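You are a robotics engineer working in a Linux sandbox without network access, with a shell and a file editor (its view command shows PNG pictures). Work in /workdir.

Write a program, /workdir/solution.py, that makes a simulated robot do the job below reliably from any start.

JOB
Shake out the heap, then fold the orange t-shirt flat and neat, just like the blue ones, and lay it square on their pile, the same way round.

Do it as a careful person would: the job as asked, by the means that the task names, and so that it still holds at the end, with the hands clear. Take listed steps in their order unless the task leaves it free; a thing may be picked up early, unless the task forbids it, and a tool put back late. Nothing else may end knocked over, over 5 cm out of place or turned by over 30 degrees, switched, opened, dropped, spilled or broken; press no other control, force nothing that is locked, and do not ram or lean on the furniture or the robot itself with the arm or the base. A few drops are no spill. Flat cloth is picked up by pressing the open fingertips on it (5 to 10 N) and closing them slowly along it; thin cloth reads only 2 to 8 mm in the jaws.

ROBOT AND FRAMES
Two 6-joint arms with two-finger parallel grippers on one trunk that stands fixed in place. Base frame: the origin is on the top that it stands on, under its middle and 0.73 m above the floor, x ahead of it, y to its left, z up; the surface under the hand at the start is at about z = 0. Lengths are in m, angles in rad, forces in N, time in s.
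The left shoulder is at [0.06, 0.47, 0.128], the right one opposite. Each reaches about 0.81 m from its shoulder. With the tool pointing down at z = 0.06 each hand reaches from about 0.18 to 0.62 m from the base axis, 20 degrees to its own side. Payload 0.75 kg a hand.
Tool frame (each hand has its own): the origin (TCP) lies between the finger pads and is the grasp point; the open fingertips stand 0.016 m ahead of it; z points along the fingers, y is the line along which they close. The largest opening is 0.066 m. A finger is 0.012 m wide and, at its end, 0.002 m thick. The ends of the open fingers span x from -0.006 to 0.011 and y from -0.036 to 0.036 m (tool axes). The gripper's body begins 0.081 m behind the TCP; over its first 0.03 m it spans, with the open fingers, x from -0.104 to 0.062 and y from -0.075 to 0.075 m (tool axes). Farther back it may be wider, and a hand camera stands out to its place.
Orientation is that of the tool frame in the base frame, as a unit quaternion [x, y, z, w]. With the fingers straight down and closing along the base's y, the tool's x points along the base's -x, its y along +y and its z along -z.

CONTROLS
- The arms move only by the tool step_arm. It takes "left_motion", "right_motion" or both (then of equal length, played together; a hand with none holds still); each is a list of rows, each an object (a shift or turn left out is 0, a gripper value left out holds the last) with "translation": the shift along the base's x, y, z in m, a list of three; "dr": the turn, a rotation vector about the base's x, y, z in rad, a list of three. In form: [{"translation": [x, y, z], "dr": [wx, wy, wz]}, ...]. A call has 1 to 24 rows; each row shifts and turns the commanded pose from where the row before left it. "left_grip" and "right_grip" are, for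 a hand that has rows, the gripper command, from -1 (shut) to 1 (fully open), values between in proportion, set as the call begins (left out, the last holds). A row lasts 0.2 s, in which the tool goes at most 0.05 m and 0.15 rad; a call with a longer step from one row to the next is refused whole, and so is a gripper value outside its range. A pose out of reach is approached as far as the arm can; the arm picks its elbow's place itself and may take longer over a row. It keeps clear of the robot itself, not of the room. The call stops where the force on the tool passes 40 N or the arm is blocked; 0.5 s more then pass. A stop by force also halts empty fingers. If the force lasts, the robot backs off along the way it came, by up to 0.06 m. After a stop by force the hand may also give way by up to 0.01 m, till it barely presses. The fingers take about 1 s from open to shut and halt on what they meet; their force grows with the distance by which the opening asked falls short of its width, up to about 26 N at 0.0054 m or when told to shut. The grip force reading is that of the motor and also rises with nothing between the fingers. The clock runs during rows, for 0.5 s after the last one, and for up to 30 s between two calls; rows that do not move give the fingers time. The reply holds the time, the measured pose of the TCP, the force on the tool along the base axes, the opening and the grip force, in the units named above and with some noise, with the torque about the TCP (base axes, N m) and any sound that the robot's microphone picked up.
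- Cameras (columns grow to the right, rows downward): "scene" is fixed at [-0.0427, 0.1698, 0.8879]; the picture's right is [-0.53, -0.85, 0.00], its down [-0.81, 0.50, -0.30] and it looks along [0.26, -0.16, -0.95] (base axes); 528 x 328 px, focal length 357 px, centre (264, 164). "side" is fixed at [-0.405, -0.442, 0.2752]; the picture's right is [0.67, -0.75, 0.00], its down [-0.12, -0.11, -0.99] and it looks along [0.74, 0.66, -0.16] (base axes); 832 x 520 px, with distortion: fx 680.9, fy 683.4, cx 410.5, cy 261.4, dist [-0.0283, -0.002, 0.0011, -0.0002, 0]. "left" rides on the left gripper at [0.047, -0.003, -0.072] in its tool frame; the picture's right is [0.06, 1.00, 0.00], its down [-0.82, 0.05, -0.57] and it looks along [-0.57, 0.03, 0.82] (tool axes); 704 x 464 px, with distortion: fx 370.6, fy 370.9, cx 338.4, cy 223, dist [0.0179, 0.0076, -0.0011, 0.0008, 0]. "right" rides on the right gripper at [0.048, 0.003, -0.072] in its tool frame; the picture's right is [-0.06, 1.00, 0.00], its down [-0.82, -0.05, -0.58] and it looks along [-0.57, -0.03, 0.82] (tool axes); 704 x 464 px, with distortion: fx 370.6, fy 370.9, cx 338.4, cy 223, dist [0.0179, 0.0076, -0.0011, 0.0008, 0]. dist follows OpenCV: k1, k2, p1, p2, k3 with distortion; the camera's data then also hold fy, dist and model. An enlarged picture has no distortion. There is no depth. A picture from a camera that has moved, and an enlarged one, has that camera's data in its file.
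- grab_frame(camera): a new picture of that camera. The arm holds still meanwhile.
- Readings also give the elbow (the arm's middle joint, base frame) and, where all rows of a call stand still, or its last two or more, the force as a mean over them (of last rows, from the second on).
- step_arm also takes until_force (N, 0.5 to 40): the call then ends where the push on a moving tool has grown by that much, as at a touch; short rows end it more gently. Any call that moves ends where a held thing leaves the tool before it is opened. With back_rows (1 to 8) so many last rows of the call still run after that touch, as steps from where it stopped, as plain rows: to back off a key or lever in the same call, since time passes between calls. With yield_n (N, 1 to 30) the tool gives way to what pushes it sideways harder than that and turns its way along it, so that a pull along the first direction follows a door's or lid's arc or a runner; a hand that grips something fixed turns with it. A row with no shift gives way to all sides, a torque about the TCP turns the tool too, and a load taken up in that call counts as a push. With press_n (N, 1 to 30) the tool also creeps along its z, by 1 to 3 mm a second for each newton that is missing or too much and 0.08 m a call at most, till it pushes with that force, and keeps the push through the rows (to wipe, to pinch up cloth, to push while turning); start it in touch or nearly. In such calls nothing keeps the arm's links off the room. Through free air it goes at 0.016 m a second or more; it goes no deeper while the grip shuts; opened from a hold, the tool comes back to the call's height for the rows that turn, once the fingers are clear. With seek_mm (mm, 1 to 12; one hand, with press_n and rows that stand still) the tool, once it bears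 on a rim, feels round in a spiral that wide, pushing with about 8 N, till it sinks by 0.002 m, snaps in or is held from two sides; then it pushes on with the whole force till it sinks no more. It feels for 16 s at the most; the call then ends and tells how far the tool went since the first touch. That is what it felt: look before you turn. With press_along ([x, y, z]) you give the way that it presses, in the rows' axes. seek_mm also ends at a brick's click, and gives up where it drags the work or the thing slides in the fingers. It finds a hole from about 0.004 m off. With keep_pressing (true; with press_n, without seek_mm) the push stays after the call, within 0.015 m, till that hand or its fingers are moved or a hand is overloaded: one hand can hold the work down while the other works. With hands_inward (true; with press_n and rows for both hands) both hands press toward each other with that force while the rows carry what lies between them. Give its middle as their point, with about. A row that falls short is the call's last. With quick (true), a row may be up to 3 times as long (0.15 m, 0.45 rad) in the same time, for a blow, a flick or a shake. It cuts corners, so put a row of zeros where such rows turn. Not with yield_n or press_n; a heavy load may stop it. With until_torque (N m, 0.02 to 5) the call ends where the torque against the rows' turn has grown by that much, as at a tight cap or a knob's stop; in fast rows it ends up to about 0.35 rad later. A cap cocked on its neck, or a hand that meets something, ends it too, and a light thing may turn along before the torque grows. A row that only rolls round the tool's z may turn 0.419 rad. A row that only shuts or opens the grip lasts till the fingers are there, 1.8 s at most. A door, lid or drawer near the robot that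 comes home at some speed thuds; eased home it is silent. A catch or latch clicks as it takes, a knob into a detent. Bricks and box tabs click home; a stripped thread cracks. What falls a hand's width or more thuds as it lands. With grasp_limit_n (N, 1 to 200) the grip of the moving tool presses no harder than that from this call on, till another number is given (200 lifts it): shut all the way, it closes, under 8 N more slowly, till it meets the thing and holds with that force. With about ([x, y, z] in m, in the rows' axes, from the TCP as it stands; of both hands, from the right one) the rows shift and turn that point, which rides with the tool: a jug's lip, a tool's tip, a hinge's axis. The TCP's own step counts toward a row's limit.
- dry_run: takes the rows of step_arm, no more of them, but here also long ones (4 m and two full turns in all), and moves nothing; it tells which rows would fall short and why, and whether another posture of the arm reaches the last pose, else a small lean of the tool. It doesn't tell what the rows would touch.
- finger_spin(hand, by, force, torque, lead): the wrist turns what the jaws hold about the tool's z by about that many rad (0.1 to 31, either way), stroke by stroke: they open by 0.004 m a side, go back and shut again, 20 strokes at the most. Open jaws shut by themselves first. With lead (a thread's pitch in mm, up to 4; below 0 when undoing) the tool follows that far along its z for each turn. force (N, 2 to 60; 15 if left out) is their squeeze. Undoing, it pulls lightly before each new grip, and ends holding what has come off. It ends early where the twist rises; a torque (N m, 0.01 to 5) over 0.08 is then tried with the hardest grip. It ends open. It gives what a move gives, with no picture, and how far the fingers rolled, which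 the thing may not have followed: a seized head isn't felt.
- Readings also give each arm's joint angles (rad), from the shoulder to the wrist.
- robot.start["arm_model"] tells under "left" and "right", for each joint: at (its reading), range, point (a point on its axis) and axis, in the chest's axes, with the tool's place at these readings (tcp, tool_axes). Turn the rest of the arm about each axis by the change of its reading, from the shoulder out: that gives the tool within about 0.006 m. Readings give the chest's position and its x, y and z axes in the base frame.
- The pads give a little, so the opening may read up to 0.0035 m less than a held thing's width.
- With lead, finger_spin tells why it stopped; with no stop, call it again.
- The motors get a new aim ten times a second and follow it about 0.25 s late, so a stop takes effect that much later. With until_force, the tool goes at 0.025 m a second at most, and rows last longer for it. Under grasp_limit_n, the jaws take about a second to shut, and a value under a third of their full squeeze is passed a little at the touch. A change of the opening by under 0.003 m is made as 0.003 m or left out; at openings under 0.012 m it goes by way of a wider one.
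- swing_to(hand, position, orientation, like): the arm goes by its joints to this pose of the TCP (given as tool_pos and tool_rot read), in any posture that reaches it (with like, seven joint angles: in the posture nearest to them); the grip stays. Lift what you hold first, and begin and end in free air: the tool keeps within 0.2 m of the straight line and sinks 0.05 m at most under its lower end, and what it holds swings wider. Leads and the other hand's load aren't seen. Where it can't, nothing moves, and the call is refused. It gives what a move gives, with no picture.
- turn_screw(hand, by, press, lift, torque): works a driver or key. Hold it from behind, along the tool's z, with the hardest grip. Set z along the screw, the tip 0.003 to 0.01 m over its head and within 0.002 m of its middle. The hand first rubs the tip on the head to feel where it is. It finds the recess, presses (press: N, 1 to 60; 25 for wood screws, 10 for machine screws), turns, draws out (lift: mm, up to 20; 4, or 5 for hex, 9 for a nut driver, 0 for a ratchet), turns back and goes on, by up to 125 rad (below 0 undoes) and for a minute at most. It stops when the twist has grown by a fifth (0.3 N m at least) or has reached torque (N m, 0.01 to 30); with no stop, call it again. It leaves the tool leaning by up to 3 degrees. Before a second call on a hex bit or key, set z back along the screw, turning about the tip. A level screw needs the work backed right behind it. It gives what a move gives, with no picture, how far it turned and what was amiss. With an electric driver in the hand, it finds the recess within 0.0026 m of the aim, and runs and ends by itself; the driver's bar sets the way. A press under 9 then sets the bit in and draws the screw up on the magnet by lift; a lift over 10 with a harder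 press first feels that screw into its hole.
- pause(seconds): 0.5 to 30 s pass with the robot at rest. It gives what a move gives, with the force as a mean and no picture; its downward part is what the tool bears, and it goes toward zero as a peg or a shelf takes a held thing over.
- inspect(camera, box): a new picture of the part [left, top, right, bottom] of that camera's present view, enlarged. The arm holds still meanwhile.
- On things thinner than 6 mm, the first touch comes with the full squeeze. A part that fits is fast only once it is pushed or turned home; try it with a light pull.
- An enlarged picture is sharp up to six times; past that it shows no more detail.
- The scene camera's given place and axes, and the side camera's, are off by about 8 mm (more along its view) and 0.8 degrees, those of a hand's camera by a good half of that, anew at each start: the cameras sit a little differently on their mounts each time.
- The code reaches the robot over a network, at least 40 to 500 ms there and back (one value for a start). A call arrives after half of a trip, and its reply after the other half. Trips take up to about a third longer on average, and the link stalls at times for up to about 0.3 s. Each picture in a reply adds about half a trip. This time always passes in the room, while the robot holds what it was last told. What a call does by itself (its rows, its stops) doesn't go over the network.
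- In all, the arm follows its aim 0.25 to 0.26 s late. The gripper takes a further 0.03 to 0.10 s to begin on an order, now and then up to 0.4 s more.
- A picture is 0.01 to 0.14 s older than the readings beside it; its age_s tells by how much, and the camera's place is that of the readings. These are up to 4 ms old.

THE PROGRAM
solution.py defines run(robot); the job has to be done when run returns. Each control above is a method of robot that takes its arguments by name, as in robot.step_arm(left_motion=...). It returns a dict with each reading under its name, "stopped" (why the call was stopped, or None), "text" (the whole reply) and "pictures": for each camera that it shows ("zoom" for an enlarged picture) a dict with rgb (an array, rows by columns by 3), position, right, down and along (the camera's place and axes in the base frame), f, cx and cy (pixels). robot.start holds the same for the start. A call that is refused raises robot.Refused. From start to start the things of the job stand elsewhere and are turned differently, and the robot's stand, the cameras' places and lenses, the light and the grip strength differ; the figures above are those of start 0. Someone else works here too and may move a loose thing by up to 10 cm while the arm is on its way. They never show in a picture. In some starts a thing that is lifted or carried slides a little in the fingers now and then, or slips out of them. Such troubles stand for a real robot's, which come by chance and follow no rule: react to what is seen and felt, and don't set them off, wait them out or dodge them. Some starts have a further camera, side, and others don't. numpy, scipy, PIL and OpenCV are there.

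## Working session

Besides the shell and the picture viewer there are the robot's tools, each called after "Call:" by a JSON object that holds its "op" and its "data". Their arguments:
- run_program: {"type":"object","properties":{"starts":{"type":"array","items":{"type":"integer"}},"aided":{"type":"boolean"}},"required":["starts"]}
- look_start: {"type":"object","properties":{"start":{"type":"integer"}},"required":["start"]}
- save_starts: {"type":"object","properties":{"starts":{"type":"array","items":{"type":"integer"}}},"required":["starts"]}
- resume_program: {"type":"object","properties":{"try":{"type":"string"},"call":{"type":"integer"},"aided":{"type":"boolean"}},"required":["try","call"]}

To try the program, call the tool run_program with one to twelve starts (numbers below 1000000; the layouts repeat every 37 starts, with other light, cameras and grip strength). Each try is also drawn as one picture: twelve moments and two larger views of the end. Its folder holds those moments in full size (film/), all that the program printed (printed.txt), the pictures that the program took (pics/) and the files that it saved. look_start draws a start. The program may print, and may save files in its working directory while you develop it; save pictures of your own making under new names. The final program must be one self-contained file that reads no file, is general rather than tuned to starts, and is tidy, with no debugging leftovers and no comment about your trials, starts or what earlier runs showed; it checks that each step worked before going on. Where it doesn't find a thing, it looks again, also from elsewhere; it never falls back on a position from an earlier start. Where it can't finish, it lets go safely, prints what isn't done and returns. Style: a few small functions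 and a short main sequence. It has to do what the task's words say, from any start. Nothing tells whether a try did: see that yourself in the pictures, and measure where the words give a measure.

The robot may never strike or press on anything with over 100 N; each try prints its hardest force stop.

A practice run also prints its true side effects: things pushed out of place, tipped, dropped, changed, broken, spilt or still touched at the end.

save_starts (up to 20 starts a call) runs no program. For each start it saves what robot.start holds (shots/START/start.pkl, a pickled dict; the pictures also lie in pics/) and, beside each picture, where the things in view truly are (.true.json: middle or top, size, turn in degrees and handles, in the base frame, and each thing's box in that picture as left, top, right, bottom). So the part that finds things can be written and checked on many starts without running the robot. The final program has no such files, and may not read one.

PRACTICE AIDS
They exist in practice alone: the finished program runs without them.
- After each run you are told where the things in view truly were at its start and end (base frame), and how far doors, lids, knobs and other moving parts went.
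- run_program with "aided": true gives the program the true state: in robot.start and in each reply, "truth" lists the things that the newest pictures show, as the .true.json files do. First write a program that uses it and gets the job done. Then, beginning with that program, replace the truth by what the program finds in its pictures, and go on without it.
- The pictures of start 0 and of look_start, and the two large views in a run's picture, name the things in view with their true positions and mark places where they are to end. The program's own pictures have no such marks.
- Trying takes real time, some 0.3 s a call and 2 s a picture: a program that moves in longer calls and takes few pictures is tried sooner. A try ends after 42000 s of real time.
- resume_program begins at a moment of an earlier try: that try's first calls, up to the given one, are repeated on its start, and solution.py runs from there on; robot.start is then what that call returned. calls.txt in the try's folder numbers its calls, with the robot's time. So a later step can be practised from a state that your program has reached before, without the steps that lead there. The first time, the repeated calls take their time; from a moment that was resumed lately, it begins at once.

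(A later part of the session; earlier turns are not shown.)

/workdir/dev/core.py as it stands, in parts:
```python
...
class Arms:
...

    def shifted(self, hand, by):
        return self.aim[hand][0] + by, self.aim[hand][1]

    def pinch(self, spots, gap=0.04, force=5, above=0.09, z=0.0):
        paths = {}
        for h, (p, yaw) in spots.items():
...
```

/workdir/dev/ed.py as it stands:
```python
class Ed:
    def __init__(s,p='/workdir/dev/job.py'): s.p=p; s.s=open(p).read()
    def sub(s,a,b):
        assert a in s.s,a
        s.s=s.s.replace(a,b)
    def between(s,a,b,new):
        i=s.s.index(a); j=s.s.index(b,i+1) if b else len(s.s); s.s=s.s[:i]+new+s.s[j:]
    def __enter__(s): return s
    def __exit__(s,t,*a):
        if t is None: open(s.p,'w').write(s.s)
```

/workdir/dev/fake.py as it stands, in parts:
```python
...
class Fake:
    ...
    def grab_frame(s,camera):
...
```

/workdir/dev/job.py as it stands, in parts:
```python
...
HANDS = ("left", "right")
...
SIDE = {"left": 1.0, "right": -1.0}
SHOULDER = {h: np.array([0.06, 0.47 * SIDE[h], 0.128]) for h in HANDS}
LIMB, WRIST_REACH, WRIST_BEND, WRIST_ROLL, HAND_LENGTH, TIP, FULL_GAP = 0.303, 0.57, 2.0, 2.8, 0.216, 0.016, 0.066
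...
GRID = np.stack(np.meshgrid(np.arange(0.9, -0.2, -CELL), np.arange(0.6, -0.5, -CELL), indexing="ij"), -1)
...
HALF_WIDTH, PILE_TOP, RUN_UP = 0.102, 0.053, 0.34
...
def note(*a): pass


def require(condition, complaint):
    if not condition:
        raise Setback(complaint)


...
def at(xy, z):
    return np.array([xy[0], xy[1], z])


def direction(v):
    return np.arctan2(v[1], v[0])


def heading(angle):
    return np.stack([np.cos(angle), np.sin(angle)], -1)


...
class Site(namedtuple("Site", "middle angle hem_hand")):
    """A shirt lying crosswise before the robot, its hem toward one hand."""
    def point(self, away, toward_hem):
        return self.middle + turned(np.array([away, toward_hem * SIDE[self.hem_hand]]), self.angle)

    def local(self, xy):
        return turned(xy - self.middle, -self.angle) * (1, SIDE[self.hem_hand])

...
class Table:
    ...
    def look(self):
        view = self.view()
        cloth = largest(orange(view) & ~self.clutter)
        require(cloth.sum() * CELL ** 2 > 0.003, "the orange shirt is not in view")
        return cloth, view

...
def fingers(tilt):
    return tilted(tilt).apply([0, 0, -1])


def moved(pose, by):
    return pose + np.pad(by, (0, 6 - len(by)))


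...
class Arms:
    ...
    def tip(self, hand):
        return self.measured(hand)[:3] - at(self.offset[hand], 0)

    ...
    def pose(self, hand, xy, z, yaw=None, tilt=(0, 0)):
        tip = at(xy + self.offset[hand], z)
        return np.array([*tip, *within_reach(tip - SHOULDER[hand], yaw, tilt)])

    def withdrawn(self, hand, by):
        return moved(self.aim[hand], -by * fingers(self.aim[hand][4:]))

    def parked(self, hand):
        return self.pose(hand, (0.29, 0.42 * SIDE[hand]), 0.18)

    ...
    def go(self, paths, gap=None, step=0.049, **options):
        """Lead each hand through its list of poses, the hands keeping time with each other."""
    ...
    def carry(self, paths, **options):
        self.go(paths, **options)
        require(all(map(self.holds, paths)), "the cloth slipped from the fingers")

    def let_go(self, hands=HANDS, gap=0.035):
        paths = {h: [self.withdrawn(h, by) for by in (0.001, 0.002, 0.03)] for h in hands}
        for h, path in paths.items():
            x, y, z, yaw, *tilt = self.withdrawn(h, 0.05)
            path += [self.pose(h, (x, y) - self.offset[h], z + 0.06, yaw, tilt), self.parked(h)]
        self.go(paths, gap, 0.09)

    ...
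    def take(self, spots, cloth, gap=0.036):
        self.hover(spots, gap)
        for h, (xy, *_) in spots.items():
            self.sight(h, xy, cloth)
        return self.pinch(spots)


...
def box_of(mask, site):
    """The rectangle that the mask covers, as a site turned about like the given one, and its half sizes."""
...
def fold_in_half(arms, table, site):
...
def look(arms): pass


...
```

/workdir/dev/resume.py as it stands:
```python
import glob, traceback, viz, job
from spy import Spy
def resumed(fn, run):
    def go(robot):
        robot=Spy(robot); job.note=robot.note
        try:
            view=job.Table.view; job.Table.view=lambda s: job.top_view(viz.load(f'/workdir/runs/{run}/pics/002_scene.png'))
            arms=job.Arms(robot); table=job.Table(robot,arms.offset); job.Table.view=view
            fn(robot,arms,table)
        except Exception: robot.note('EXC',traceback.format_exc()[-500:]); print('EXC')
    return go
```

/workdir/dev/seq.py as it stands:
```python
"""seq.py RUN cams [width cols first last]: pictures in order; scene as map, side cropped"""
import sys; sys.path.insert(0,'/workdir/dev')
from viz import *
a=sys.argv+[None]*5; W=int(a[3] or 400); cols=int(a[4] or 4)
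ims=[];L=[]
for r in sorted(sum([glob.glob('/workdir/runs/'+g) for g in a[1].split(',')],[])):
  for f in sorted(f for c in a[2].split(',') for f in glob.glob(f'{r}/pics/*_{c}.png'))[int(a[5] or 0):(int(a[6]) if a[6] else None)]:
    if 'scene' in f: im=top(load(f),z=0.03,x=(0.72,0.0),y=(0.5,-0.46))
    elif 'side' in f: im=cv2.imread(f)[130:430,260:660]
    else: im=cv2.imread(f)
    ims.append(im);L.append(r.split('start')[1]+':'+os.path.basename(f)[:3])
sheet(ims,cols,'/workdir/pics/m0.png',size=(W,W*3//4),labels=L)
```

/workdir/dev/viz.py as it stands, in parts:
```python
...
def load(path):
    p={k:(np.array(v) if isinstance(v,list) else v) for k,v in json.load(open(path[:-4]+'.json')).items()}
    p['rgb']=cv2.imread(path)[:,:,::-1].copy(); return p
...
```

View /workdir/pics/m0.png

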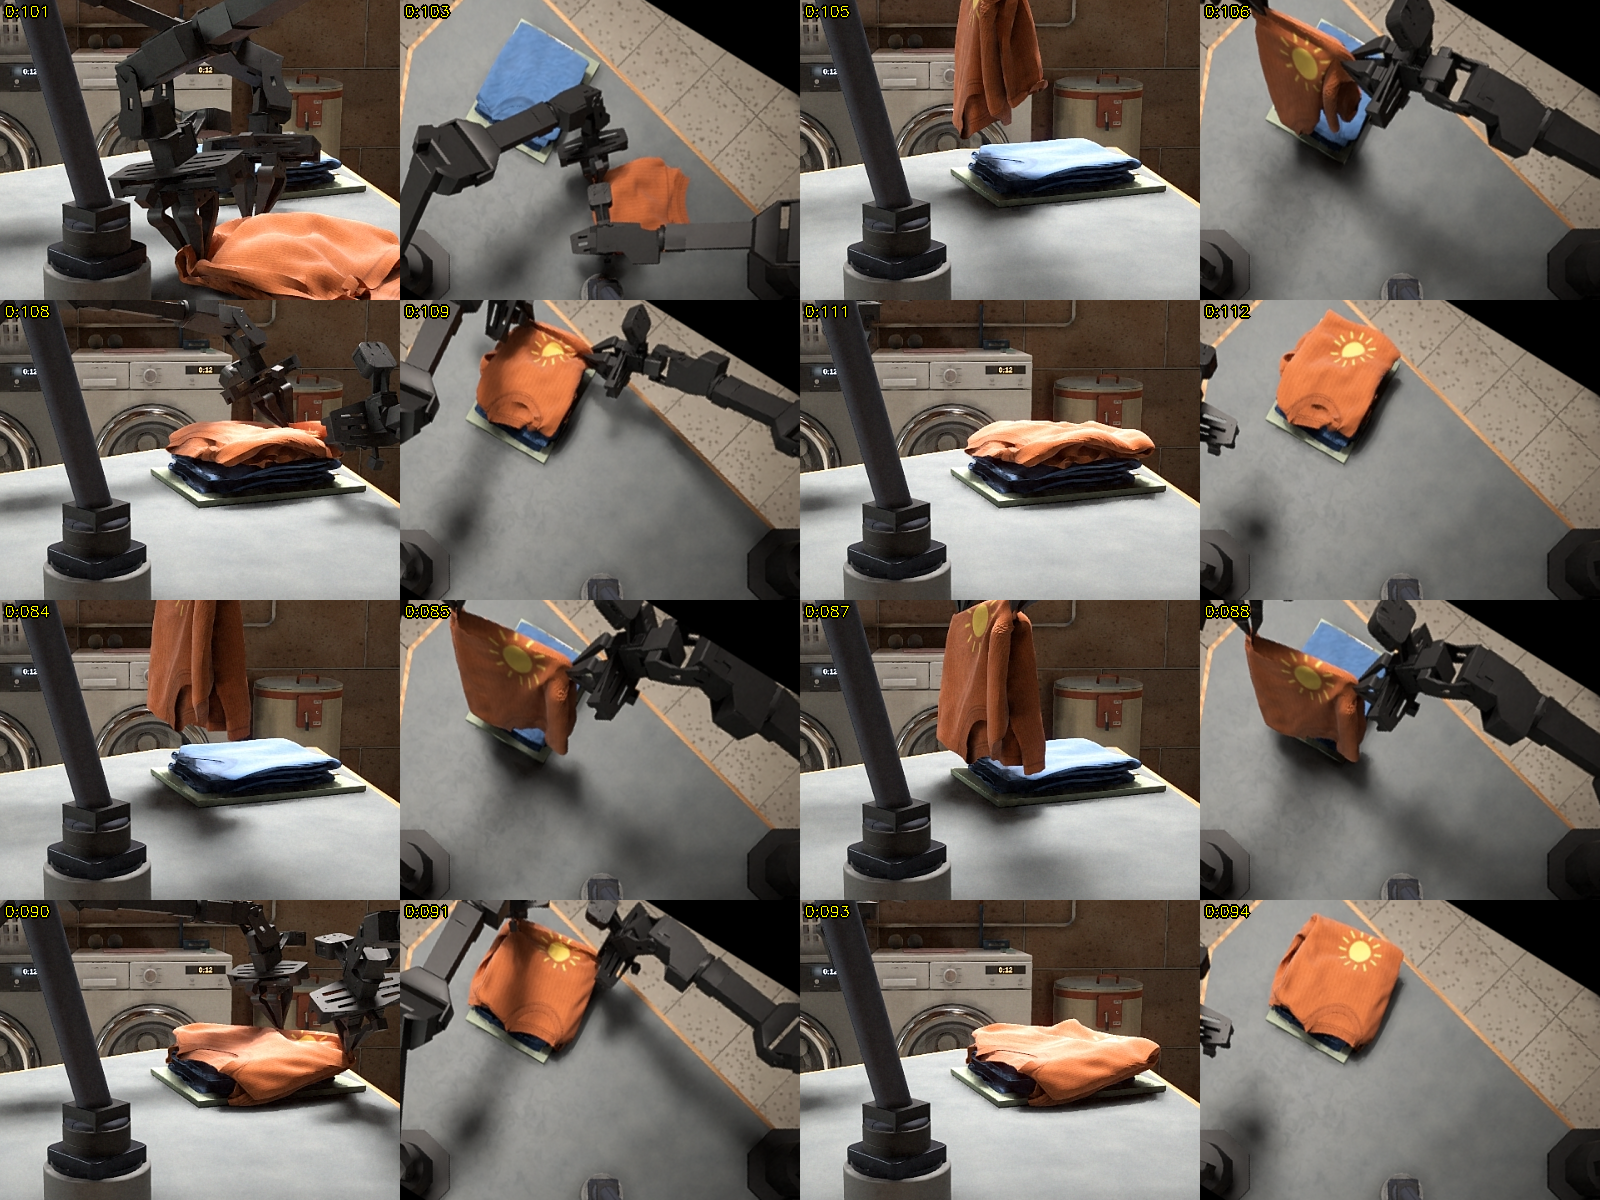

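```bash
cd /workdir && cp dev/job.py dev/job_v3.py && PYTHONPATH=dev python3 - <<'E'
from ed import Ed
with Ed() as e:
    e.between('def lay_on_pile','def look(arms)','''def take_folded_end(arms, table, site):
    """Pinch all layers at the two corners of the fold; returns the heading from the right hand to the left."""
    cloth, _ = table.look()
    site, (width, length) = box_of(cloth, site)
    note("box", site, 2 * width, 2 * length)
    across, out = site.angle + np.pi * (site.hem_hand == "right"), SIDE[site.hem_hand]
    spots = {"left": (site.point(out * (width - 0.028), length - 0.006), site.angle, -0.15 * heading(across)),
             "right": (site.point(out * (0.012 - width), length - 0.018), across + np.pi / 2, 0.05 * heading(across))}
    require(arms.take(spots, cloth, 0.042), "the folded shirt could not be picked up")
    return across


def lay_on_pile(arms, table, site, pile):
    """Lift the shirt by its folded end, which turns its front up, and draw it onto the pile."""
    across = take_folded_end(arms, table, site)
    look(arms)
    middle, span = (arms.tip("left") + arms.tip("right")) / 2, norm(arms.tip("left") - arms.tip("right")) - 0.006
    note("span", span)

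    def poses(right, angle, lean, roll, slant=0.0):
        left = right + span * at(np.cos(slant) * heading(angle), np.sin(slant))
        return {"left": arms.pose("left", left[:2], left[2], site.angle + angle - across, -0.15 * heading(angle)),
                "right": arms.pose("right", right[:2], right[2], angle + roll, lean * heading(angle))}

    def lead(way, **options):
        arms.carry({h: [p[h] for p in way] for h in HANDS}, **options)
    end, corner = pile.point(-0.08, 0.1), pile.point(-0.104, -0.115)

    def start(slant, up=0.0):
        way = heading(pile.angle - np.pi / 2 + slant)
        drop = (end - corner) @ way
        return at(end - drop * way, PILE_TOP + drop + up)
    slant = next((s for s in np.arange(0, 0.4, 0.02) if norm(start(s) + at(arms.offset["right"], 0) - SHOULDER["right"]) < FARTHEST), 0.4)
    lifted = [*site.point(0.05, -0.03) - span / 2 * heading(across), 0.3, across, 0.4, 0.5]
    over = [*start(slant, 0.06), pile.angle + slant, 1.5, 0]
    lead([poses(arms.tip("right") + (0, 0, 0.04), across, 0.05, np.pi / 2)] + [poses(p[:3], *p[3:]) for p in np.linspace(lifted, over, 5)])
    look(arms)
    lead([poses(start(slant, 0.025), pile.angle + slant, 1.5, 0, slant),
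          poses((start(slant, 0.025) + at(end, PILE_TOP)) / 2, pile.angle + slant / 2, 1.35, -0.5, slant / 2),
          poses(at(end, PILE_TOP + 0.022), pile.angle, 1.15, -1.1)], step=0.035)
    look(arms)
    arms.let_go(gap=0.025)


FARTHEST = 0.81


''')
E
cat > solution.py <<'E'
import sys; sys.path.insert(0,'/workdir/dev')
from job import *
import job
from resume import resumed
def f(robot,arms,table):
    arms.offset.update({'left':np.array([-0.024,-0.014]),'right':np.array([-0.016,-0.014])})
    site=Site(np.array([0.199,0.014]),0.226,'left')
    job.look=lambda a:[robot.grab_frame(camera=c) for c in("side","scene")]
    lay_on_pile(arms,table,site,Site(np.array([0.492+0.018,0.158+0.016]),np.radians(62),'right'))
    job.look(arms)
run=resumed(f,'008_start0')
E
cat /tmp/t.py
```

```text
import sys; sys.path.insert(0,'/workdir/dev')
from fake import *
job.note=print
piles=json.load(open('/workdir/dev/piles.json'))
for n,hh,k in((0,'left','0'),(22,'left','10'),(22,'right','3'),(22,'right','23')):
    job.note=lambda *a:0
    f=Fake(n); arms=Arms(f); arms.go({h:[arms.parked(h)] for h in HANDS}); table=Table(f,arms.offset); site=table.sites[hh]; site=site._replace(middle=site.point(0,-0.02))
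    job.note=lambda *a:print(*a) if a[0] in('held','span') else 0
    q=site.local(GRID); f.cloth=(abs(q[...,0])<0.105)&(abs(q[...,1])<0.233)
    site=fold_in_half(arms,table,site); q=site.local(GRID); f.cloth=(abs(q[...,0])<0.105)&(abs(q[...,1]+0.115)<0.118)
    lay_on_pile(arms,table,site,Site(np.array(piles[k][:2])-(0.012,-0.008),piles[k][2],'right'))
    print(f.s['time_s'],f.warn[:6])
```

Call:
{"op": "resume_program", "data": {"try": "017_start0", "call": 66, "aided": true}}

```text
start 0: the program ran to its end; ended at 187 s after 12 calls; force stops 0; side effects: gl tee is still touched; picture: runs/020_start0/film.png
truly, at the start (base frame, m): orange t-shirt middle [0.138, -0.108, 0.036], its own corners (two of the hem, then the upper outer ends) [[0.186, -0.167, 0.002], [0.117, -0.121, 0.002], [0.201, -0.022, 0.001], [0.121, -0.205, 0.001]], the middle of its top edge [0.114, -0.001, 0.001], 17% lying open; folded blue t-shirt middle [0.492, 0.158, 0.043], turned 62.0 degrees; folded blue t-shirt middle [0.481, 0.166, 0.022], turned 59.0 degrees; guest laundry board middle [0.498, 0.161, 0.007], turned 60.0 degrees
truly, at the end (base frame, m): orange t-shirt middle [0.418, 0.215, 0.133], its own corners (two of the hem, then the upper outer ends) [[0.344, 0.146, 0.037], [0.519, 0.296, 0.038], [0.427, 0.257, 0.054], [0.416, 0.198, 0.059]], the middle of its top edge [0.378, 0.247, 0.006], 15% lying open; folded blue t-shirt middle [0.492, 0.158, 0.043], turned 62.0 degrees; folded blue t-shirt middle [0.481, 0.166, 0.022], turned 59.0 degrees; guest laundry board middle [0.498, 0.161, 0.007], turned 60.0 degrees
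truly, parts that move: airer winch crank turns from 0 (shut) to 1440 (open) degrees: 0 at the start, 0 to 0 on the way, 0 at the end
EXC
```

```bash
cd /workdir && dev/lg 020_start0; rm -f pics/m0.png; python3 dev/seq.py '020*' scene,side,left,right 400 4 -11
```

```text
box Site(middle=array([ 0.2349,-0.0856]),angle=(0.146),hem_hand='left') 0.223 0.233
2   t=170.2 L[0.2855,0.0301,0.0917] F[1.5,-1.0,3.9] q=1.2 n=0 g=0.0422 R[0.1039,-0.0216,0.0941] F[0.9,0.9,4.4] q=-0.2 n=0 g=0.0418
sight left [0.301 0.036] [-0.002 -0.012] 0.005
sight right [ 0.122 -0.002] [-0.024  0.004] 0.039
5  press_n=5 t=173.7 L[0.2991,0.028,0.0221] F[0.2,-1.9,11.2] q=1.1 n=0 g=0.0418 R[0.0998,-0.0013,0.0231] F[2.1,0.0,10.4] q=-0.2 n=0 g=0.0418
6  press_n=5 t=176.9 L[0.2986,0.0275,0.0218] F[-3.6,4.6,5.9] q=1.1 n=26 g=0.0022 R[0.0998,-0.0016,0.0236] F[1.5,-3.5,8.3] q=-0.2 n=26 g=0.0047
span 0.173
9  t=183.1 L[0.4525,0.3021,0.3304] F[-1.8,0.6,-7.2] q=1.6 n=26 g=0.0019 R[0.3389,0.1425,0.3237] F[-3.3,-9.4,2.8] q=1.4 n=26 g=0.004
12  t=186.4 L[0.4857,0.2851,0.2612] F[2.5,-0.2,4.5] q=1.6 n=26 g=0.0019 R[0.3681,0.1293,0.2571] F[0.9,0.8,3.3] q=3.0 n=26 g=0.004 !! right hand out of reach,approached as far as the arm can: row 4 (row 4: joint 6 at its end (1 is at the shoulder); short by 0.0
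EXC options)
    ~~~~~~~~~^^^^^^^^^^^^^^^^^^^^^^^^^^^^^^^^^^^^^^^^^^^^^^^^^^^^^^^^^^^^^^^^^^^^^^^^^^^^^^^^^^^^^^^^^^^^^^^^^^
  File "/workdir/dev/job.py",line 372,in call
    require(all(norm((ends[h] - self.aim[h])[:2]) < 0.03 for h in ends),"an arm fell short of its aim")
    ~~~~~~~^^^^^^^^^^^^^^^^^^^^^^^^^^^^^^^^^^^^^^^^^^^^^^^^^^^^^^^^^^^^^^^^^^^^^^^^^^^^^^^^^^^^^^^^^^^^^
  File "/workdir/dev/job.py",line 38,in require
    raise Setback(complaint)
job.Setback: an arm fell short of its aim
```

View /workdir/pics/m0.png

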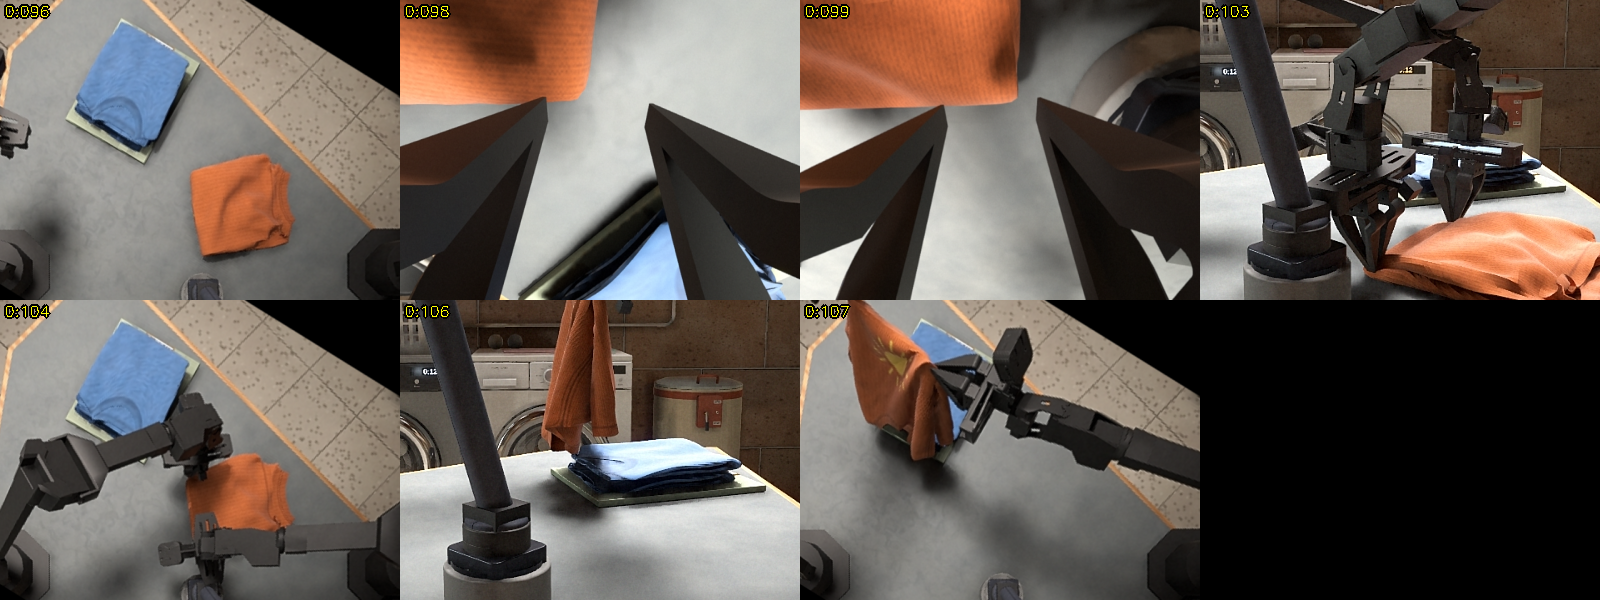

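```bash
cd /workdir && PYTHONPATH=dev python3 - <<'E'
from ed import Ed
with Ed() as e:
    e.sub("leans, outward = np.linspace(0, 2, 201), heading(direction(arm))","leans, outward = np.linspace(-1, 2, 301), heading(direction(arm))")
    e.sub("i = np.argmin(np.maximum(span - WRIST_REACH, 0) + np.maximum(bends - WRIST_BEND, 0) + 0.09 * leans)",
          "i = np.argmin(np.maximum(span - WRIST_REACH, 0) + abs(bends - np.clip(bends, *WRIST_BEND)) + 0.055 * abs(leans))")
    e.sub("0.303, 0.57, 2.0, 2.8,","0.303, 0.57, (0.18, 2.0), 2.8,")
    e.between('def take_folded_end','def lay_on_pile','''def corner(cloth, site, side, end):
    """Where one side of the cloth meets one end of it, in the site's axes."""
    a, b = (site.local(GRID[cloth]) * (side, end)).T
    edge = np.percentile(a[abs(np.percentile(b, 97) - 0.03 - b) < 0.015], 98) + 0.004
    return np.array([edge, np.percentile(b[abs(edge - 0.03 - a) < 0.015], 99) + 0.003]) * (side, end)


def take_folded_end(arms, table, site):
    """Pinch all layers at the two corners of the fold; returns the heading from the right hand to the left."""
    cloth, _ = table.look()
    across, out = site.angle + np.pi * (site.hem_hand == "right"), SIDE[site.hem_hand]
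    note("corners", corner(cloth, site, out, 1), corner(cloth, site, -out, 1))
    spots = {"left": (site.point(*corner(cloth, site, out, 1) - (0.026 * out, 0.013)), site.angle, -0.2 * heading(across)),
             "right": (site.point(*corner(cloth, site, -out, 1) - (-0.011 * out, 0.022)), across + np.pi / 2, 0.05 * heading(across))}
    require(arms.take(spots, cloth, 0.046), "the folded shirt could not be picked up")
    return across


''')
    e.sub("across, 0.4, 0.5]","across, 0.4, 0.8]")
    e.sub("pile.angle + slant, 1.5, 0]","pile.angle + slant, 1.1, 0]")
    e.sub("pile.angle + slant, 1.5, 0, slant)","pile.angle + slant, 1.1, 0, slant)")
    e.sub("1.35, -0.5","1.0, -0.5"); e.sub("1.15, -1.1","1.0, -1.1")
E
```

```text
(no output)
```

Call:
{"op": "resume_program", "data": {"try": "017_start0", "call": 66, "aided": true}}

```text
start 0: the program ran to its end; ended at 196 s after 17 calls; force stops 0; side effects: none; picture: runs/021_start0/film.png
truly, at the start (base frame, m): orange t-shirt middle [0.138, -0.108, 0.036], its own corners (two of the hem, then the upper outer ends) [[0.186, -0.167, 0.002], [0.117, -0.121, 0.002], [0.201, -0.022, 0.001], [0.121, -0.205, 0.001]], the middle of its top edge [0.114, -0.001, 0.001], 17% lying open; folded blue t-shirt middle [0.492, 0.158, 0.043], turned 62.0 degrees; folded blue t-shirt middle [0.481, 0.166, 0.022], turned 59.0 degrees; guest laundry board middle [0.498, 0.161, 0.007], turned 60.0 degrees
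truly, at the end (base frame, m): orange t-shirt middle [0.49, 0.161, 0.067], its own corners (two of the hem, then the upper outer ends) [[0.347, 0.08, 0.015], [0.508, 0.29, 0.023], [0.442, 0.214, 0.066], [0.436, 0.187, 0.057]], the middle of its top edge [0.383, 0.235, 0.036], 31% lying open; folded blue t-shirt middle [0.492, 0.157, 0.043], turned 61.0 degrees; folded blue t-shirt middle [0.482, 0.166, 0.022], turned 59.0 degrees; guest laundry board middle [0.498, 0.161, 0.007], turned 60.0 degrees
truly, parts that move: airer winch crank turns from 0 (shut) to 1440 (open) degrees: 0 at the start, 0 to 0 on the way, 0 at the end
```

```bash
cd /workdir && dev/lg 021_start0; rm -f pics/m0.png; python3 dev/seq.py '021*' scene,side 400 4 -8
```

```text
corners [0.1242 0.0055] [-0.0923  0.0175]
2   t=170.1 L[0.2842,0.0246,0.0913] F[1.5,-1.1,3.9] q=1.2 n=0 g=0.0462 R[0.1027,-0.0279,0.0942] F[0.9,0.9,4.3] q=-0.3 n=0 g=0.0459
sight left [0.296 0.029] [-0.008 -0.012] 0.008
sight right [ 0.121 -0.009] [-0.024 -0.002] 0.035
5  press_n=5 t=173.6 L[0.2886,0.0202,0.0257] F[-2.9,2.8,11.9] q=1.2 n=0 g=0.0456 R[0.0999,-0.0132,0.0232] F[2.7,4.2,11.9] q=-0.2 n=0 g=0.0459
6  press_n=5 t=176.4 L[0.2869,0.0214,0.0261] F[-3.1,3.3,6.8] q=1.2 n=18 g=0.0074 R[0.1,-0.0141,0.0237] F[2.7,-2.3,6.3] q=-0.2 n=26 g=0.0059
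span 0.166
9  t=181.6 L[0.4433,0.2949,0.331] F[-0.7,-0.5,-6.7] q=1.5 n=14 g=0.0059 R[0.339,0.1372,0.3285] F[-6.8,-15.9,-8.1] q=0.2 n=26 g=0.0053
12  t=186.1 L[0.6189,0.2047,0.088] F[-16.8,7.0,0.9] q=1.4 n=26 g=0.005 R[0.5277,0.041,0.084] F[-12.1,-8.6,4.3] q=0.1 n=26 g=0.0053
15   t=195.0 L[0.2823,0.4081,0.1941] F[7.3,-2.9,1.3] q=0.0 n=0 g=0.0251 R[0.271,-0.4217,0.2016] F[7.5,2.6,2.8] q=-0.0 n=0 g=0.0254
```

View /workdir/pics/m0.png

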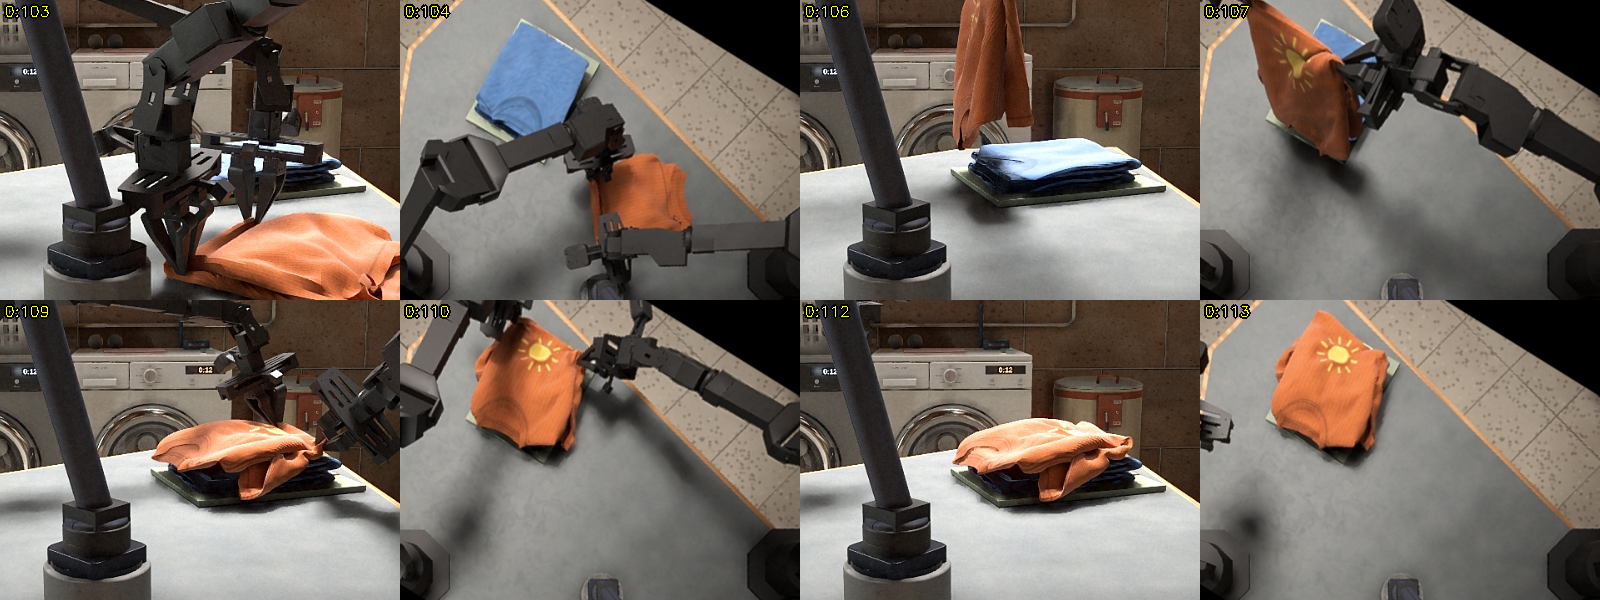

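```bash
cd /workdir && grep TRUTH runs/021_start0/log.txt | tail -1; cat > dev/tr.py <<'E'
"""tr.py RUN: truth key points in the pile's axes (a across, b toward fold end, z), cm"""
import sys,json,re; sys.path.insert(0,'/workdir/dev')
from job import *
P=json.load(open('/workdir/dev/piles.json'))
for r in sys.argv[1:]:
    x,y,yaw=P[str(int(r.split('start')[1])%37)]; pile=Site(np.array([x,y]),yaw,'right'); print(r); last=None
    f=lambda p:'(%5.1f %5.1f %4.1f)'%(*100*pile.local(np.array(p[:2])),100*p[2])
    for l in open(f'/workdir/runs/{r}/log.txt'):
        if 'TRUTH' in l:
            t=json.loads(l.split('TRUTH')[1]); c=[v for k,v in t.items() if 'corner' in k][0]; e=[v for k,v in t.items() if 'edge' in k][0]
            s='  hem '+f(c[0])+f(c[1])+' slv '+f(c[2])+f(c[3])+' neck '+f(e)+' top %.3f'%t.get('top_z',0)
            if norm(pile.local(np.array(e[:2])))<0.25 and (last is None or norm(np.array(c)-last)>0.006): print(s); last=np.array(c)
E
python3 dev/tr.py 012_start0 017_start0 018_start0 021_start0; rm -f pics/m0.png; python3 dev/seq.py '017*' scene,side 400 4 -8; sed -n '/^def lay_on_pile/,/^def look/p' dev/job_v2_openhang.py
```

```text
   TRUTH {"centre": [0.49, 0.161, 0.067], "corners": [[0.335, 0.115, 0.068], [0.523, 0.036, 0.072], [0.639, 0.191, 0.065], [0.427, 0.304, 0.042]], "top_z": 0.098, "own_corners": [[0.347, 0.08, 0.015], [0.508, 0.29, 0.023], [0.442, 0.214, 0.066], [0.436, 0.187, 0.057]], "lies_open": 0.31, "neck": [0.383, 0.235, 0.036]}
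012_start0
def lay_on_pile(arms, table, site, pile):
    """Lift the shirt by its shoulders, which turns its front up, and draw it onto the pile."""
    cloth, _ = table.look()
    site, (width, length) = box_of(cloth, site)
    note("box", site, 2 * width, 2 * length)
    across = site.angle + np.pi * (site.hem_hand == "right")

    def spots(inside, back):
        return {h: (site.point(0, back - length) + SIDE[h] * (width - inside) * heading(across), *corner_grip(h, across, 0.35, 0.2)) for h in HANDS}
    arms.hover(spots(-0.025, 0.09), 0.048, 0.01)
    for h, (xy, *_) in spots(0, 0.08).items():
        arms.sight(h, xy, abs(site.local(GRID)[..., 0]) < width, 0.04)
    require(arms.pinch(spots(0.016, 0.038)), "the folded shirt could not be picked up")
    look(arms)
    span = norm(arms.tip("left") - arms.tip("right")) / 2

    def lead(way, **options):
        arms.carry({h: [arms.pose(h, (x, y) + SIDE[h] * span * heading(angle), z, *corner_grip(h, angle, turn, 0.45))
                        for x, y, z, angle, turn in way] for h in HANDS}, **options)
    arm = pile.point(-span, -0.083) + arms.offset["right"] - SHOULDER["right"][:2]
    short = max(0, norm(arm) - FARTHEST) * heading(direction(arm))
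    note("span", span, "short", short)
    lifted, over = [*site.point(0.05, length - 0.04), 0.3, across, 1.5], [*pile.point(0, 0.115) - short, 0.3, pile.angle, 1.6]
    lead([[*site.point(0, -0.03), 0.14, across, 1], *np.linspace(lifted, over, 5)])
    look(arms)
    lead([[*pile.point(0, b) - short, PILE_TOP + z, pile.angle, turn] for b, z, turn in ((0.115, 0.2, 1.6), (0, 0.105, 2), (-0.083, 0.02, 2.8))], step=0.035)
    look(arms)
    if short.any():
        arms.let_go(["right"])
        arms.carry({"left": [moved(arms.aim["left"], short)]}, step=0.015)
    arms.let_go()


FARTHEST = 0.795


def look(arms): passTraceback (most recent call last):
  File "/workdir/dev/tr.py", line 10, in <module>
    t=json.loads(l.split('TRUTH')[1]); c=[v for k,v in t.items() if 'corner' in k][0]; e=[v for k,v in t.items() if 'edge' in k][0]
                                                                                         ~~~~~~~~~~~~~~~~~~~~~~~~~~~~~~~~~~~~~~~^^^
IndexError: list index out of range
```

View /workdir/pics/m0.png

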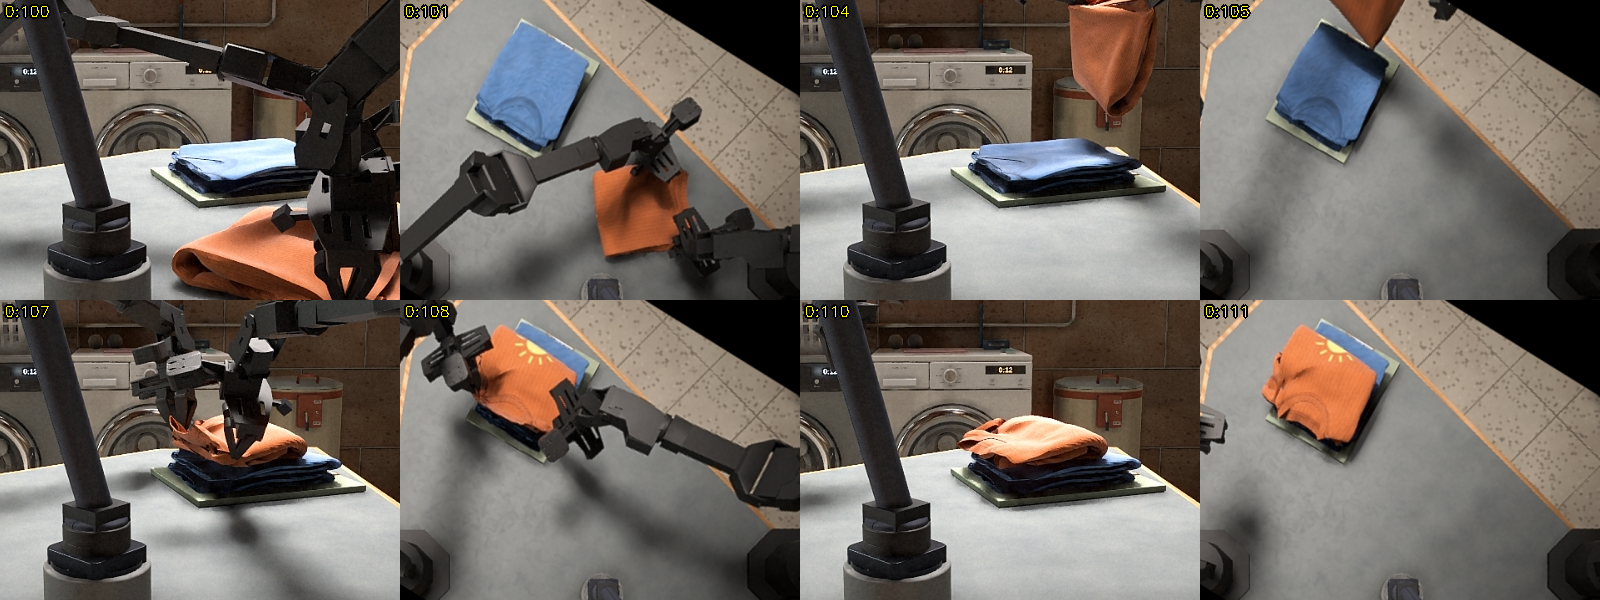

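```bash
cd /workdir && sed -i "s/c=\[v for k,v in t.items() if 'corner' in k\]\[0\]; e=\[v for k,v in t.items() if 'edge' in k\]\[0\]/c=t['own_corners']; e=t['neck']/" dev/tr.py && python3 dev/tr.py 012_start0 017_start0 018_start0 020_start0 021_start0; python3 - <<'E'
import cv2,numpy as np,glob
ims=[]
for r,n in (('012','084'),('018','105'),('020','106'),('021','106')):
    ims.append(cv2.resize(cv2.imread(f'/workdir/runs/{r}_start0/pics/{n}_side.png')[60:320,380:560],None,fx=2.2,fy=2.2,interpolation=cv2.INTER_CUBIC))
im=np.hstack(ims); cv2.imwrite('/workdir/pics/m0.png',(255*(im/255)**0.7).astype('u1'))
E
```

```text
012_start0
  hem (-11.9 -10.3 10.1)( 11.1  -9.9  9.6) slv (  3.2 -13.0 13.3)( -2.2 -11.6 21.0) neck ( -6.2 -13.4 11.9) top 0.349
  hem (-12.8 -10.8 10.2)( 10.4  -9.6  9.5) slv (  2.4 -12.5 13.4)( -2.1 -11.7 21.0) neck ( -6.3 -12.7 11.9) top 0.349
  hem (-12.7 -10.5 10.2)( 10.7 -10.0  9.5) slv (  2.5 -12.8 13.4)( -2.2 -11.6 21.0) neck ( -6.4 -12.8 11.9) top 0.349
  hem (-10.9 -10.5  4.9)( 12.8 -10.8  4.3) slv (  4.5 -13.4  8.2)( -0.3 -12.1 15.6) neck ( -4.3 -13.2  6.6) top 0.297
  hem (-11.3  -9.8  0.2)( 11.5  -9.9  1.9) slv (  4.0  -8.6  6.4)( -0.5  -1.1  6.1) neck ( -4.8 -11.2  5.6) top 0.089
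017_start0
  hem ( -7.2   8.8 30.8)(  6.7  12.8 28.2) slv ( -2.3   6.8 23.7)(  1.7   9.2 24.4) neck ( -1.7  14.0 30.4) top 0.332
  hem ( -4.9  11.1 30.4)(  9.1  14.2 28.2) slv ( -0.0   8.7 23.2)(  4.1  10.9 24.0) neck (  0.9  16.1 30.1) top 0.331
  hem ( -5.6 -10.9  8.3)(  8.8  -5.9  7.5) slv (  0.2  -3.9  6.3)(  3.9  -4.6  7.1) neck (  1.5 -12.1  8.9) top 0.111
  hem ( -3.4 -10.8  7.0)(  9.5  -6.1  8.6) slv (  0.4  -3.6  6.3)(  4.2  -4.0  7.2) neck (  2.0 -12.0  5.4) top 0.100
018_start0
  hem ( -4.5  -8.7 14.5)( 10.3  -9.2 12.1) slv (  1.1 -13.7 13.7)(  2.1 -14.2 21.2) neck ( -1.5 -12.4 10.8) top 0.358
  hem ( -5.3  -8.7 14.5)(  9.5  -8.3 12.0) slv (  0.6 -13.2 13.8)(  2.1 -13.9 21.1) neck ( -2.4 -12.3 10.7) top 0.359
  hem ( -5.4  -8.8 14.5)(  9.2  -9.0 11.9) slv (  0.6 -13.3 13.8)(  2.1 -14.0 21.1) neck ( -2.5 -12.6 10.6) top 0.359
  hem ( -5.0  -6.0  5.5)( 10.6  -5.3  6.3) slv (  2.5  -7.5  6.8)(  3.5  -1.1  7.9) neck ( -0.4 -11.7  5.7) top 0.107
020_start0
  hem ( -7.9 -14.2 10.1)( 15.8  -8.2 11.6) slv (  5.5 -10.4 10.1)(  0.1 -10.0 12.4) neck (  1.7 -13.4  6.2) top 0.331
  hem ( -8.6 -13.6 10.2)( 15.2  -8.0 11.5) slv (  4.8 -10.0 10.2)( -0.5 -10.1 12.3) neck (  1.5 -13.0  6.2) top 0.332
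  hem ( -8.0 -12.5  3.7)( 14.1  -4.0  4.0) slv (  5.7 -10.4  5.4)( -0.0  -8.6  5.9) neck (  2.6 -14.2  0.7) top 0.266
021_start0
  hem (-10.0 -11.5 11.6)( 11.9 -11.2 11.9) slv (  2.1 -10.5 13.4)(  0.4 -10.6 14.1) neck ( -0.9 -14.5  7.4) top 0.338
  hem ( -9.9 -12.1 11.6)( 11.8 -10.9 11.8) slv (  2.1 -10.7 13.4)(  0.3 -11.0 14.1) neck ( -0.9 -15.3  7.5) top 0.338
  hem (-13.8  -9.1  1.6)( 12.5  -5.0  2.7) slv (  2.8  -6.9  6.8)(  0.1  -6.3  5.8) neck (  1.7 -13.5  4.0) top 0.097
```

View /workdir/pics/m0.png

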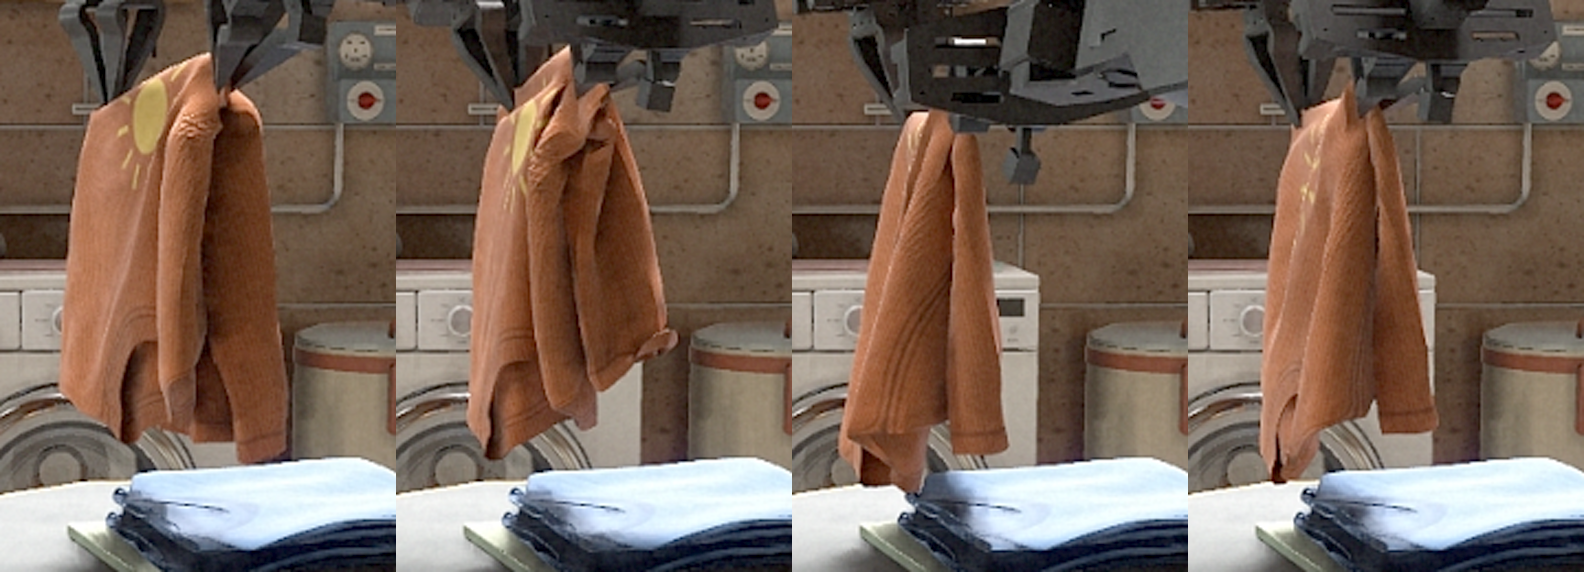

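```bash
cd /workdir && cp dev/job.py dev/job_v4_foldside.py && PYTHONPATH=dev python3 - <<'E'
from ed import Ed
with Ed() as e:
    e.between('    def let_go(self','    def sight','''    def let_go(self, hands=HANDS, gap=0.035, brush=None):
        """Open the fingers and draw them back, or on by the shift brush to wipe the held edge flat; then park."""
        paths = {}
        for h in hands:
            clear = self.withdrawn(h, 0.035) if brush is None else moved(self.aim[h], at(brush, 0.008))
            x, y, z, yaw, *tilt = moved(clear, -0.015 * fingers(clear[4:]))
            paths[h] = [self.withdrawn(h, 0.001), self.withdrawn(h, 0.002), (self.aim[h] + clear) / 2, clear,
                        self.pose(h, (x, y) - self.offset[h], z + 0.06, yaw, tilt), self.parked(h)]
        self.go(paths, gap, 0.09)

''')
    e.sub("(0.018 - length, b)","(0.004 - length, b)")
    e.sub("""    look(arms)
    arms.let_go()
    return site._replace""","""    look(arms)
    arms.let_go(brush=site.point(0, -0.04) - site.middle)
    return site._replace""")
    e.between('def take_folded_end','FARTHEST = ','''def take_shoulders(arms, table, site):
    """Pinch all layers at the two corners of the open end; returns the heading from the right hand to the left."""
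    cloth, _ = table.look()
    across, out = site.angle + np.pi * (site.hem_hand == "right"), SIDE[site.hem_hand]
    note("corners", corner(cloth, site, out, -1), corner(cloth, site, -out, -1))
    spots = {"left": (site.point(*corner(cloth, site, out, -1) + (-0.024 * out, 0.014)), site.angle, -0.2 * heading(across)),
             "right": (site.point(*corner(cloth, site, -out, -1) + (0.011 * out, 0.032)), across - 1.4, 0.05 * heading(across))}
    require(arms.take(spots, cloth, 0.046), "the folded shirt could not be picked up")
    return across


def lay_on_pile(arms, table, site, pile):
    """Lift the shirt by its open end, which turns its front up, and draw it onto the pile."""
    across = take_shoulders(arms, table, site)
    look(arms)
    span = norm(arms.tip("left") - arms.tip("right")) - 0.004
    note("span", span)

    def poses(right, angle, lean, roll):
        left = right + span * at(heading(angle), 0)
        return {"left": arms.pose("left", left[:2], left[2], site.angle + angle - across, -0.15 * heading(angle)),
                "right": arms.pose("right", right[:2], right[2], angle + roll, lean * heading(angle))}

    def lead(way, **options):
        way = [poses(np.array(p[:3]), *p[3:]) for p in way]
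        arms.carry({h: [p[h] for p in way] for h in HANDS}, **options)
    held = arms.tip("right")[:2]
    lifted = [*held + site.point(0.05, 0.2) - site.middle, 0.27, across, 0.5, -0.7]
    over = [*pile.point(-0.083, 0.15), 0.3, pile.angle, 1.1, 0]
    lead([[*held + site.point(0, 0.05) - site.middle, 0.11, across, 0.2, -1.2], *np.linspace(lifted, over, 5)])
    look(arms)
    lead([[*pile.point(-0.083, b), PILE_TOP + z, pile.angle, 1.05, roll] for b, z, roll in ((0.15, 0.19, 0), (0.03, 0.11, 0.6), (-0.085, 0.022, 1.3))], step=0.035)
    look(arms)
    arms.let_go(gap=0.025)


''')
E
cat > solution.py <<'E'
import sys; sys.path.insert(0,'/workdir/dev')
from job import *
import job
from resume import resumed
def f(robot,arms,table):
    arms.offset.update({'left':np.array([-0.02,-0.016]),'right':np.array([-0.018,-0.012])})
    site=Site(np.array([0.199,0.014]),0.226,'left')
    job.look=lambda a:[robot.grab_frame(camera=c) for c in("side","scene")]
    site=fold_in_half(arms,table,site)
    lay_on_pile(arms,table,site,Site(np.array([0.492+0.018,0.158+0.012]),np.radians(62),'right'))
    job.look(arms)
run=resumed(f,'008_start0')
E
python3 /tmp/t.py
```

```text
held {'left': array([-0.1025,  0.2212]), 'right': array([0.0893, 0.2186])} pull 0.05728246072652288
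span 0.17204143016621204
39.6 [(15.7, 'l', [0.61, 1.16, 0.18, 0.61], [0.15, -0.24, 0.05])]
held {'left': array([-0.1031,  0.2209]), 'right': array([0.0887, 0.2213])} pull 0.055421460948618995
span 0.17231241677049333
38.2 [(15.7, 'l', [0.61, 1.16, 0.18, 0.61], [0.15, -0.24, 0.05]), (31.8, 'r', [0.6, 0.29, -0.01, 0.6], [0.49, 0.19, 0.16]), (31.8, 'r', [0.61, 0.36, -0.01, 0.61], [0.48, 0.21, 0.14]), (31.8, 'r', [0.63, 0.33, -0.01, 0.62], [0.47, 0.24, 0.12]), (31.8, 'r', [0.64, 0.29, -0.01, 0.64], [0.47, 0.26, 0.1]), (31.8, 'r', [0.65, 0.26, -0.0, 0.65], [0.46, 0.28, 0.08])]
held {'left': array([0.0887, 0.225 ]), 'right': array([-0.1024,  0.2207])} pull 0.055106687759016726
span 0.17216309344177805
40.3 [(15.8, 'r', [0.61, 1.08, -0.19, 0.61], [0.16, 0.24, 0.05]), (33.6, 'r', [0.6, 0.2, -0.0, 0.6], [0.44, 0.23, 0.1]), (33.6, 'r', [0.61, 0.26, -0.0, 0.61], [0.43, 0.24, 0.08]), (36.8, 'r', [0.61, 0.26, -0.0, 0.61], [0.43, 0.24, 0.09]), (36.8, 'r', [0.61, 0.26, -0.0, 0.61], [0.43, 0.24, 0.09])]
held {'left': array([0.0887, 0.225 ]), 'right': array([-0.1024,  0.2207])} pull 0.055106687759016726
span 0.17216309344177805
40.5 [(15.8, 'r', [0.61, 1.08, -0.19, 0.61], [0.16, 0.24, 0.05]), (31.9, 'r', [0.61, 0.31, 0.11, 0.58], [0.62, 0.07, 0.31]), (31.9, 'r', [0.61, 0.27, -0.0, 0.59], [0.63, 0.07, 0.31]), (33.9, 'r', [0.61, 0.28, -0.0, 0.59], [0.63, 0.07, 0.28]), (33.9, 'r', [0.6, 0.23, -0.0, 0.59], [0.63, 0.07, 0.25])]
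```

```bash
cd /workdir && PYTHONPATH=dev python3 - <<'E'
from ed import Ed
with Ed() as e:
    e.between('            clear = self.withdrawn(h, 0.035)','        self.go(paths, gap, 0.09)','''            back = -fingers(self.aim[h][4:])
            clear = 0.04 * back if brush is None else at(brush, 0.008)
            paths[h] = [self.shifted(h, by) for by in (0.001 * back, 0.002 * back, clear / 2, clear, clear + 0.01 * back + (0, 0, 0.06))] + [self.parked(h)]
''')
    e.sub('''    def parked(self''','''    def shifted(self, hand, by):
        x, y, z, yaw, *tilt = moved(self.aim[hand], by)
        return self.pose(hand, (x, y) - self.offset[hand], z, yaw, tilt)

    def parked(self''')
E
```

```text
(no output)
```

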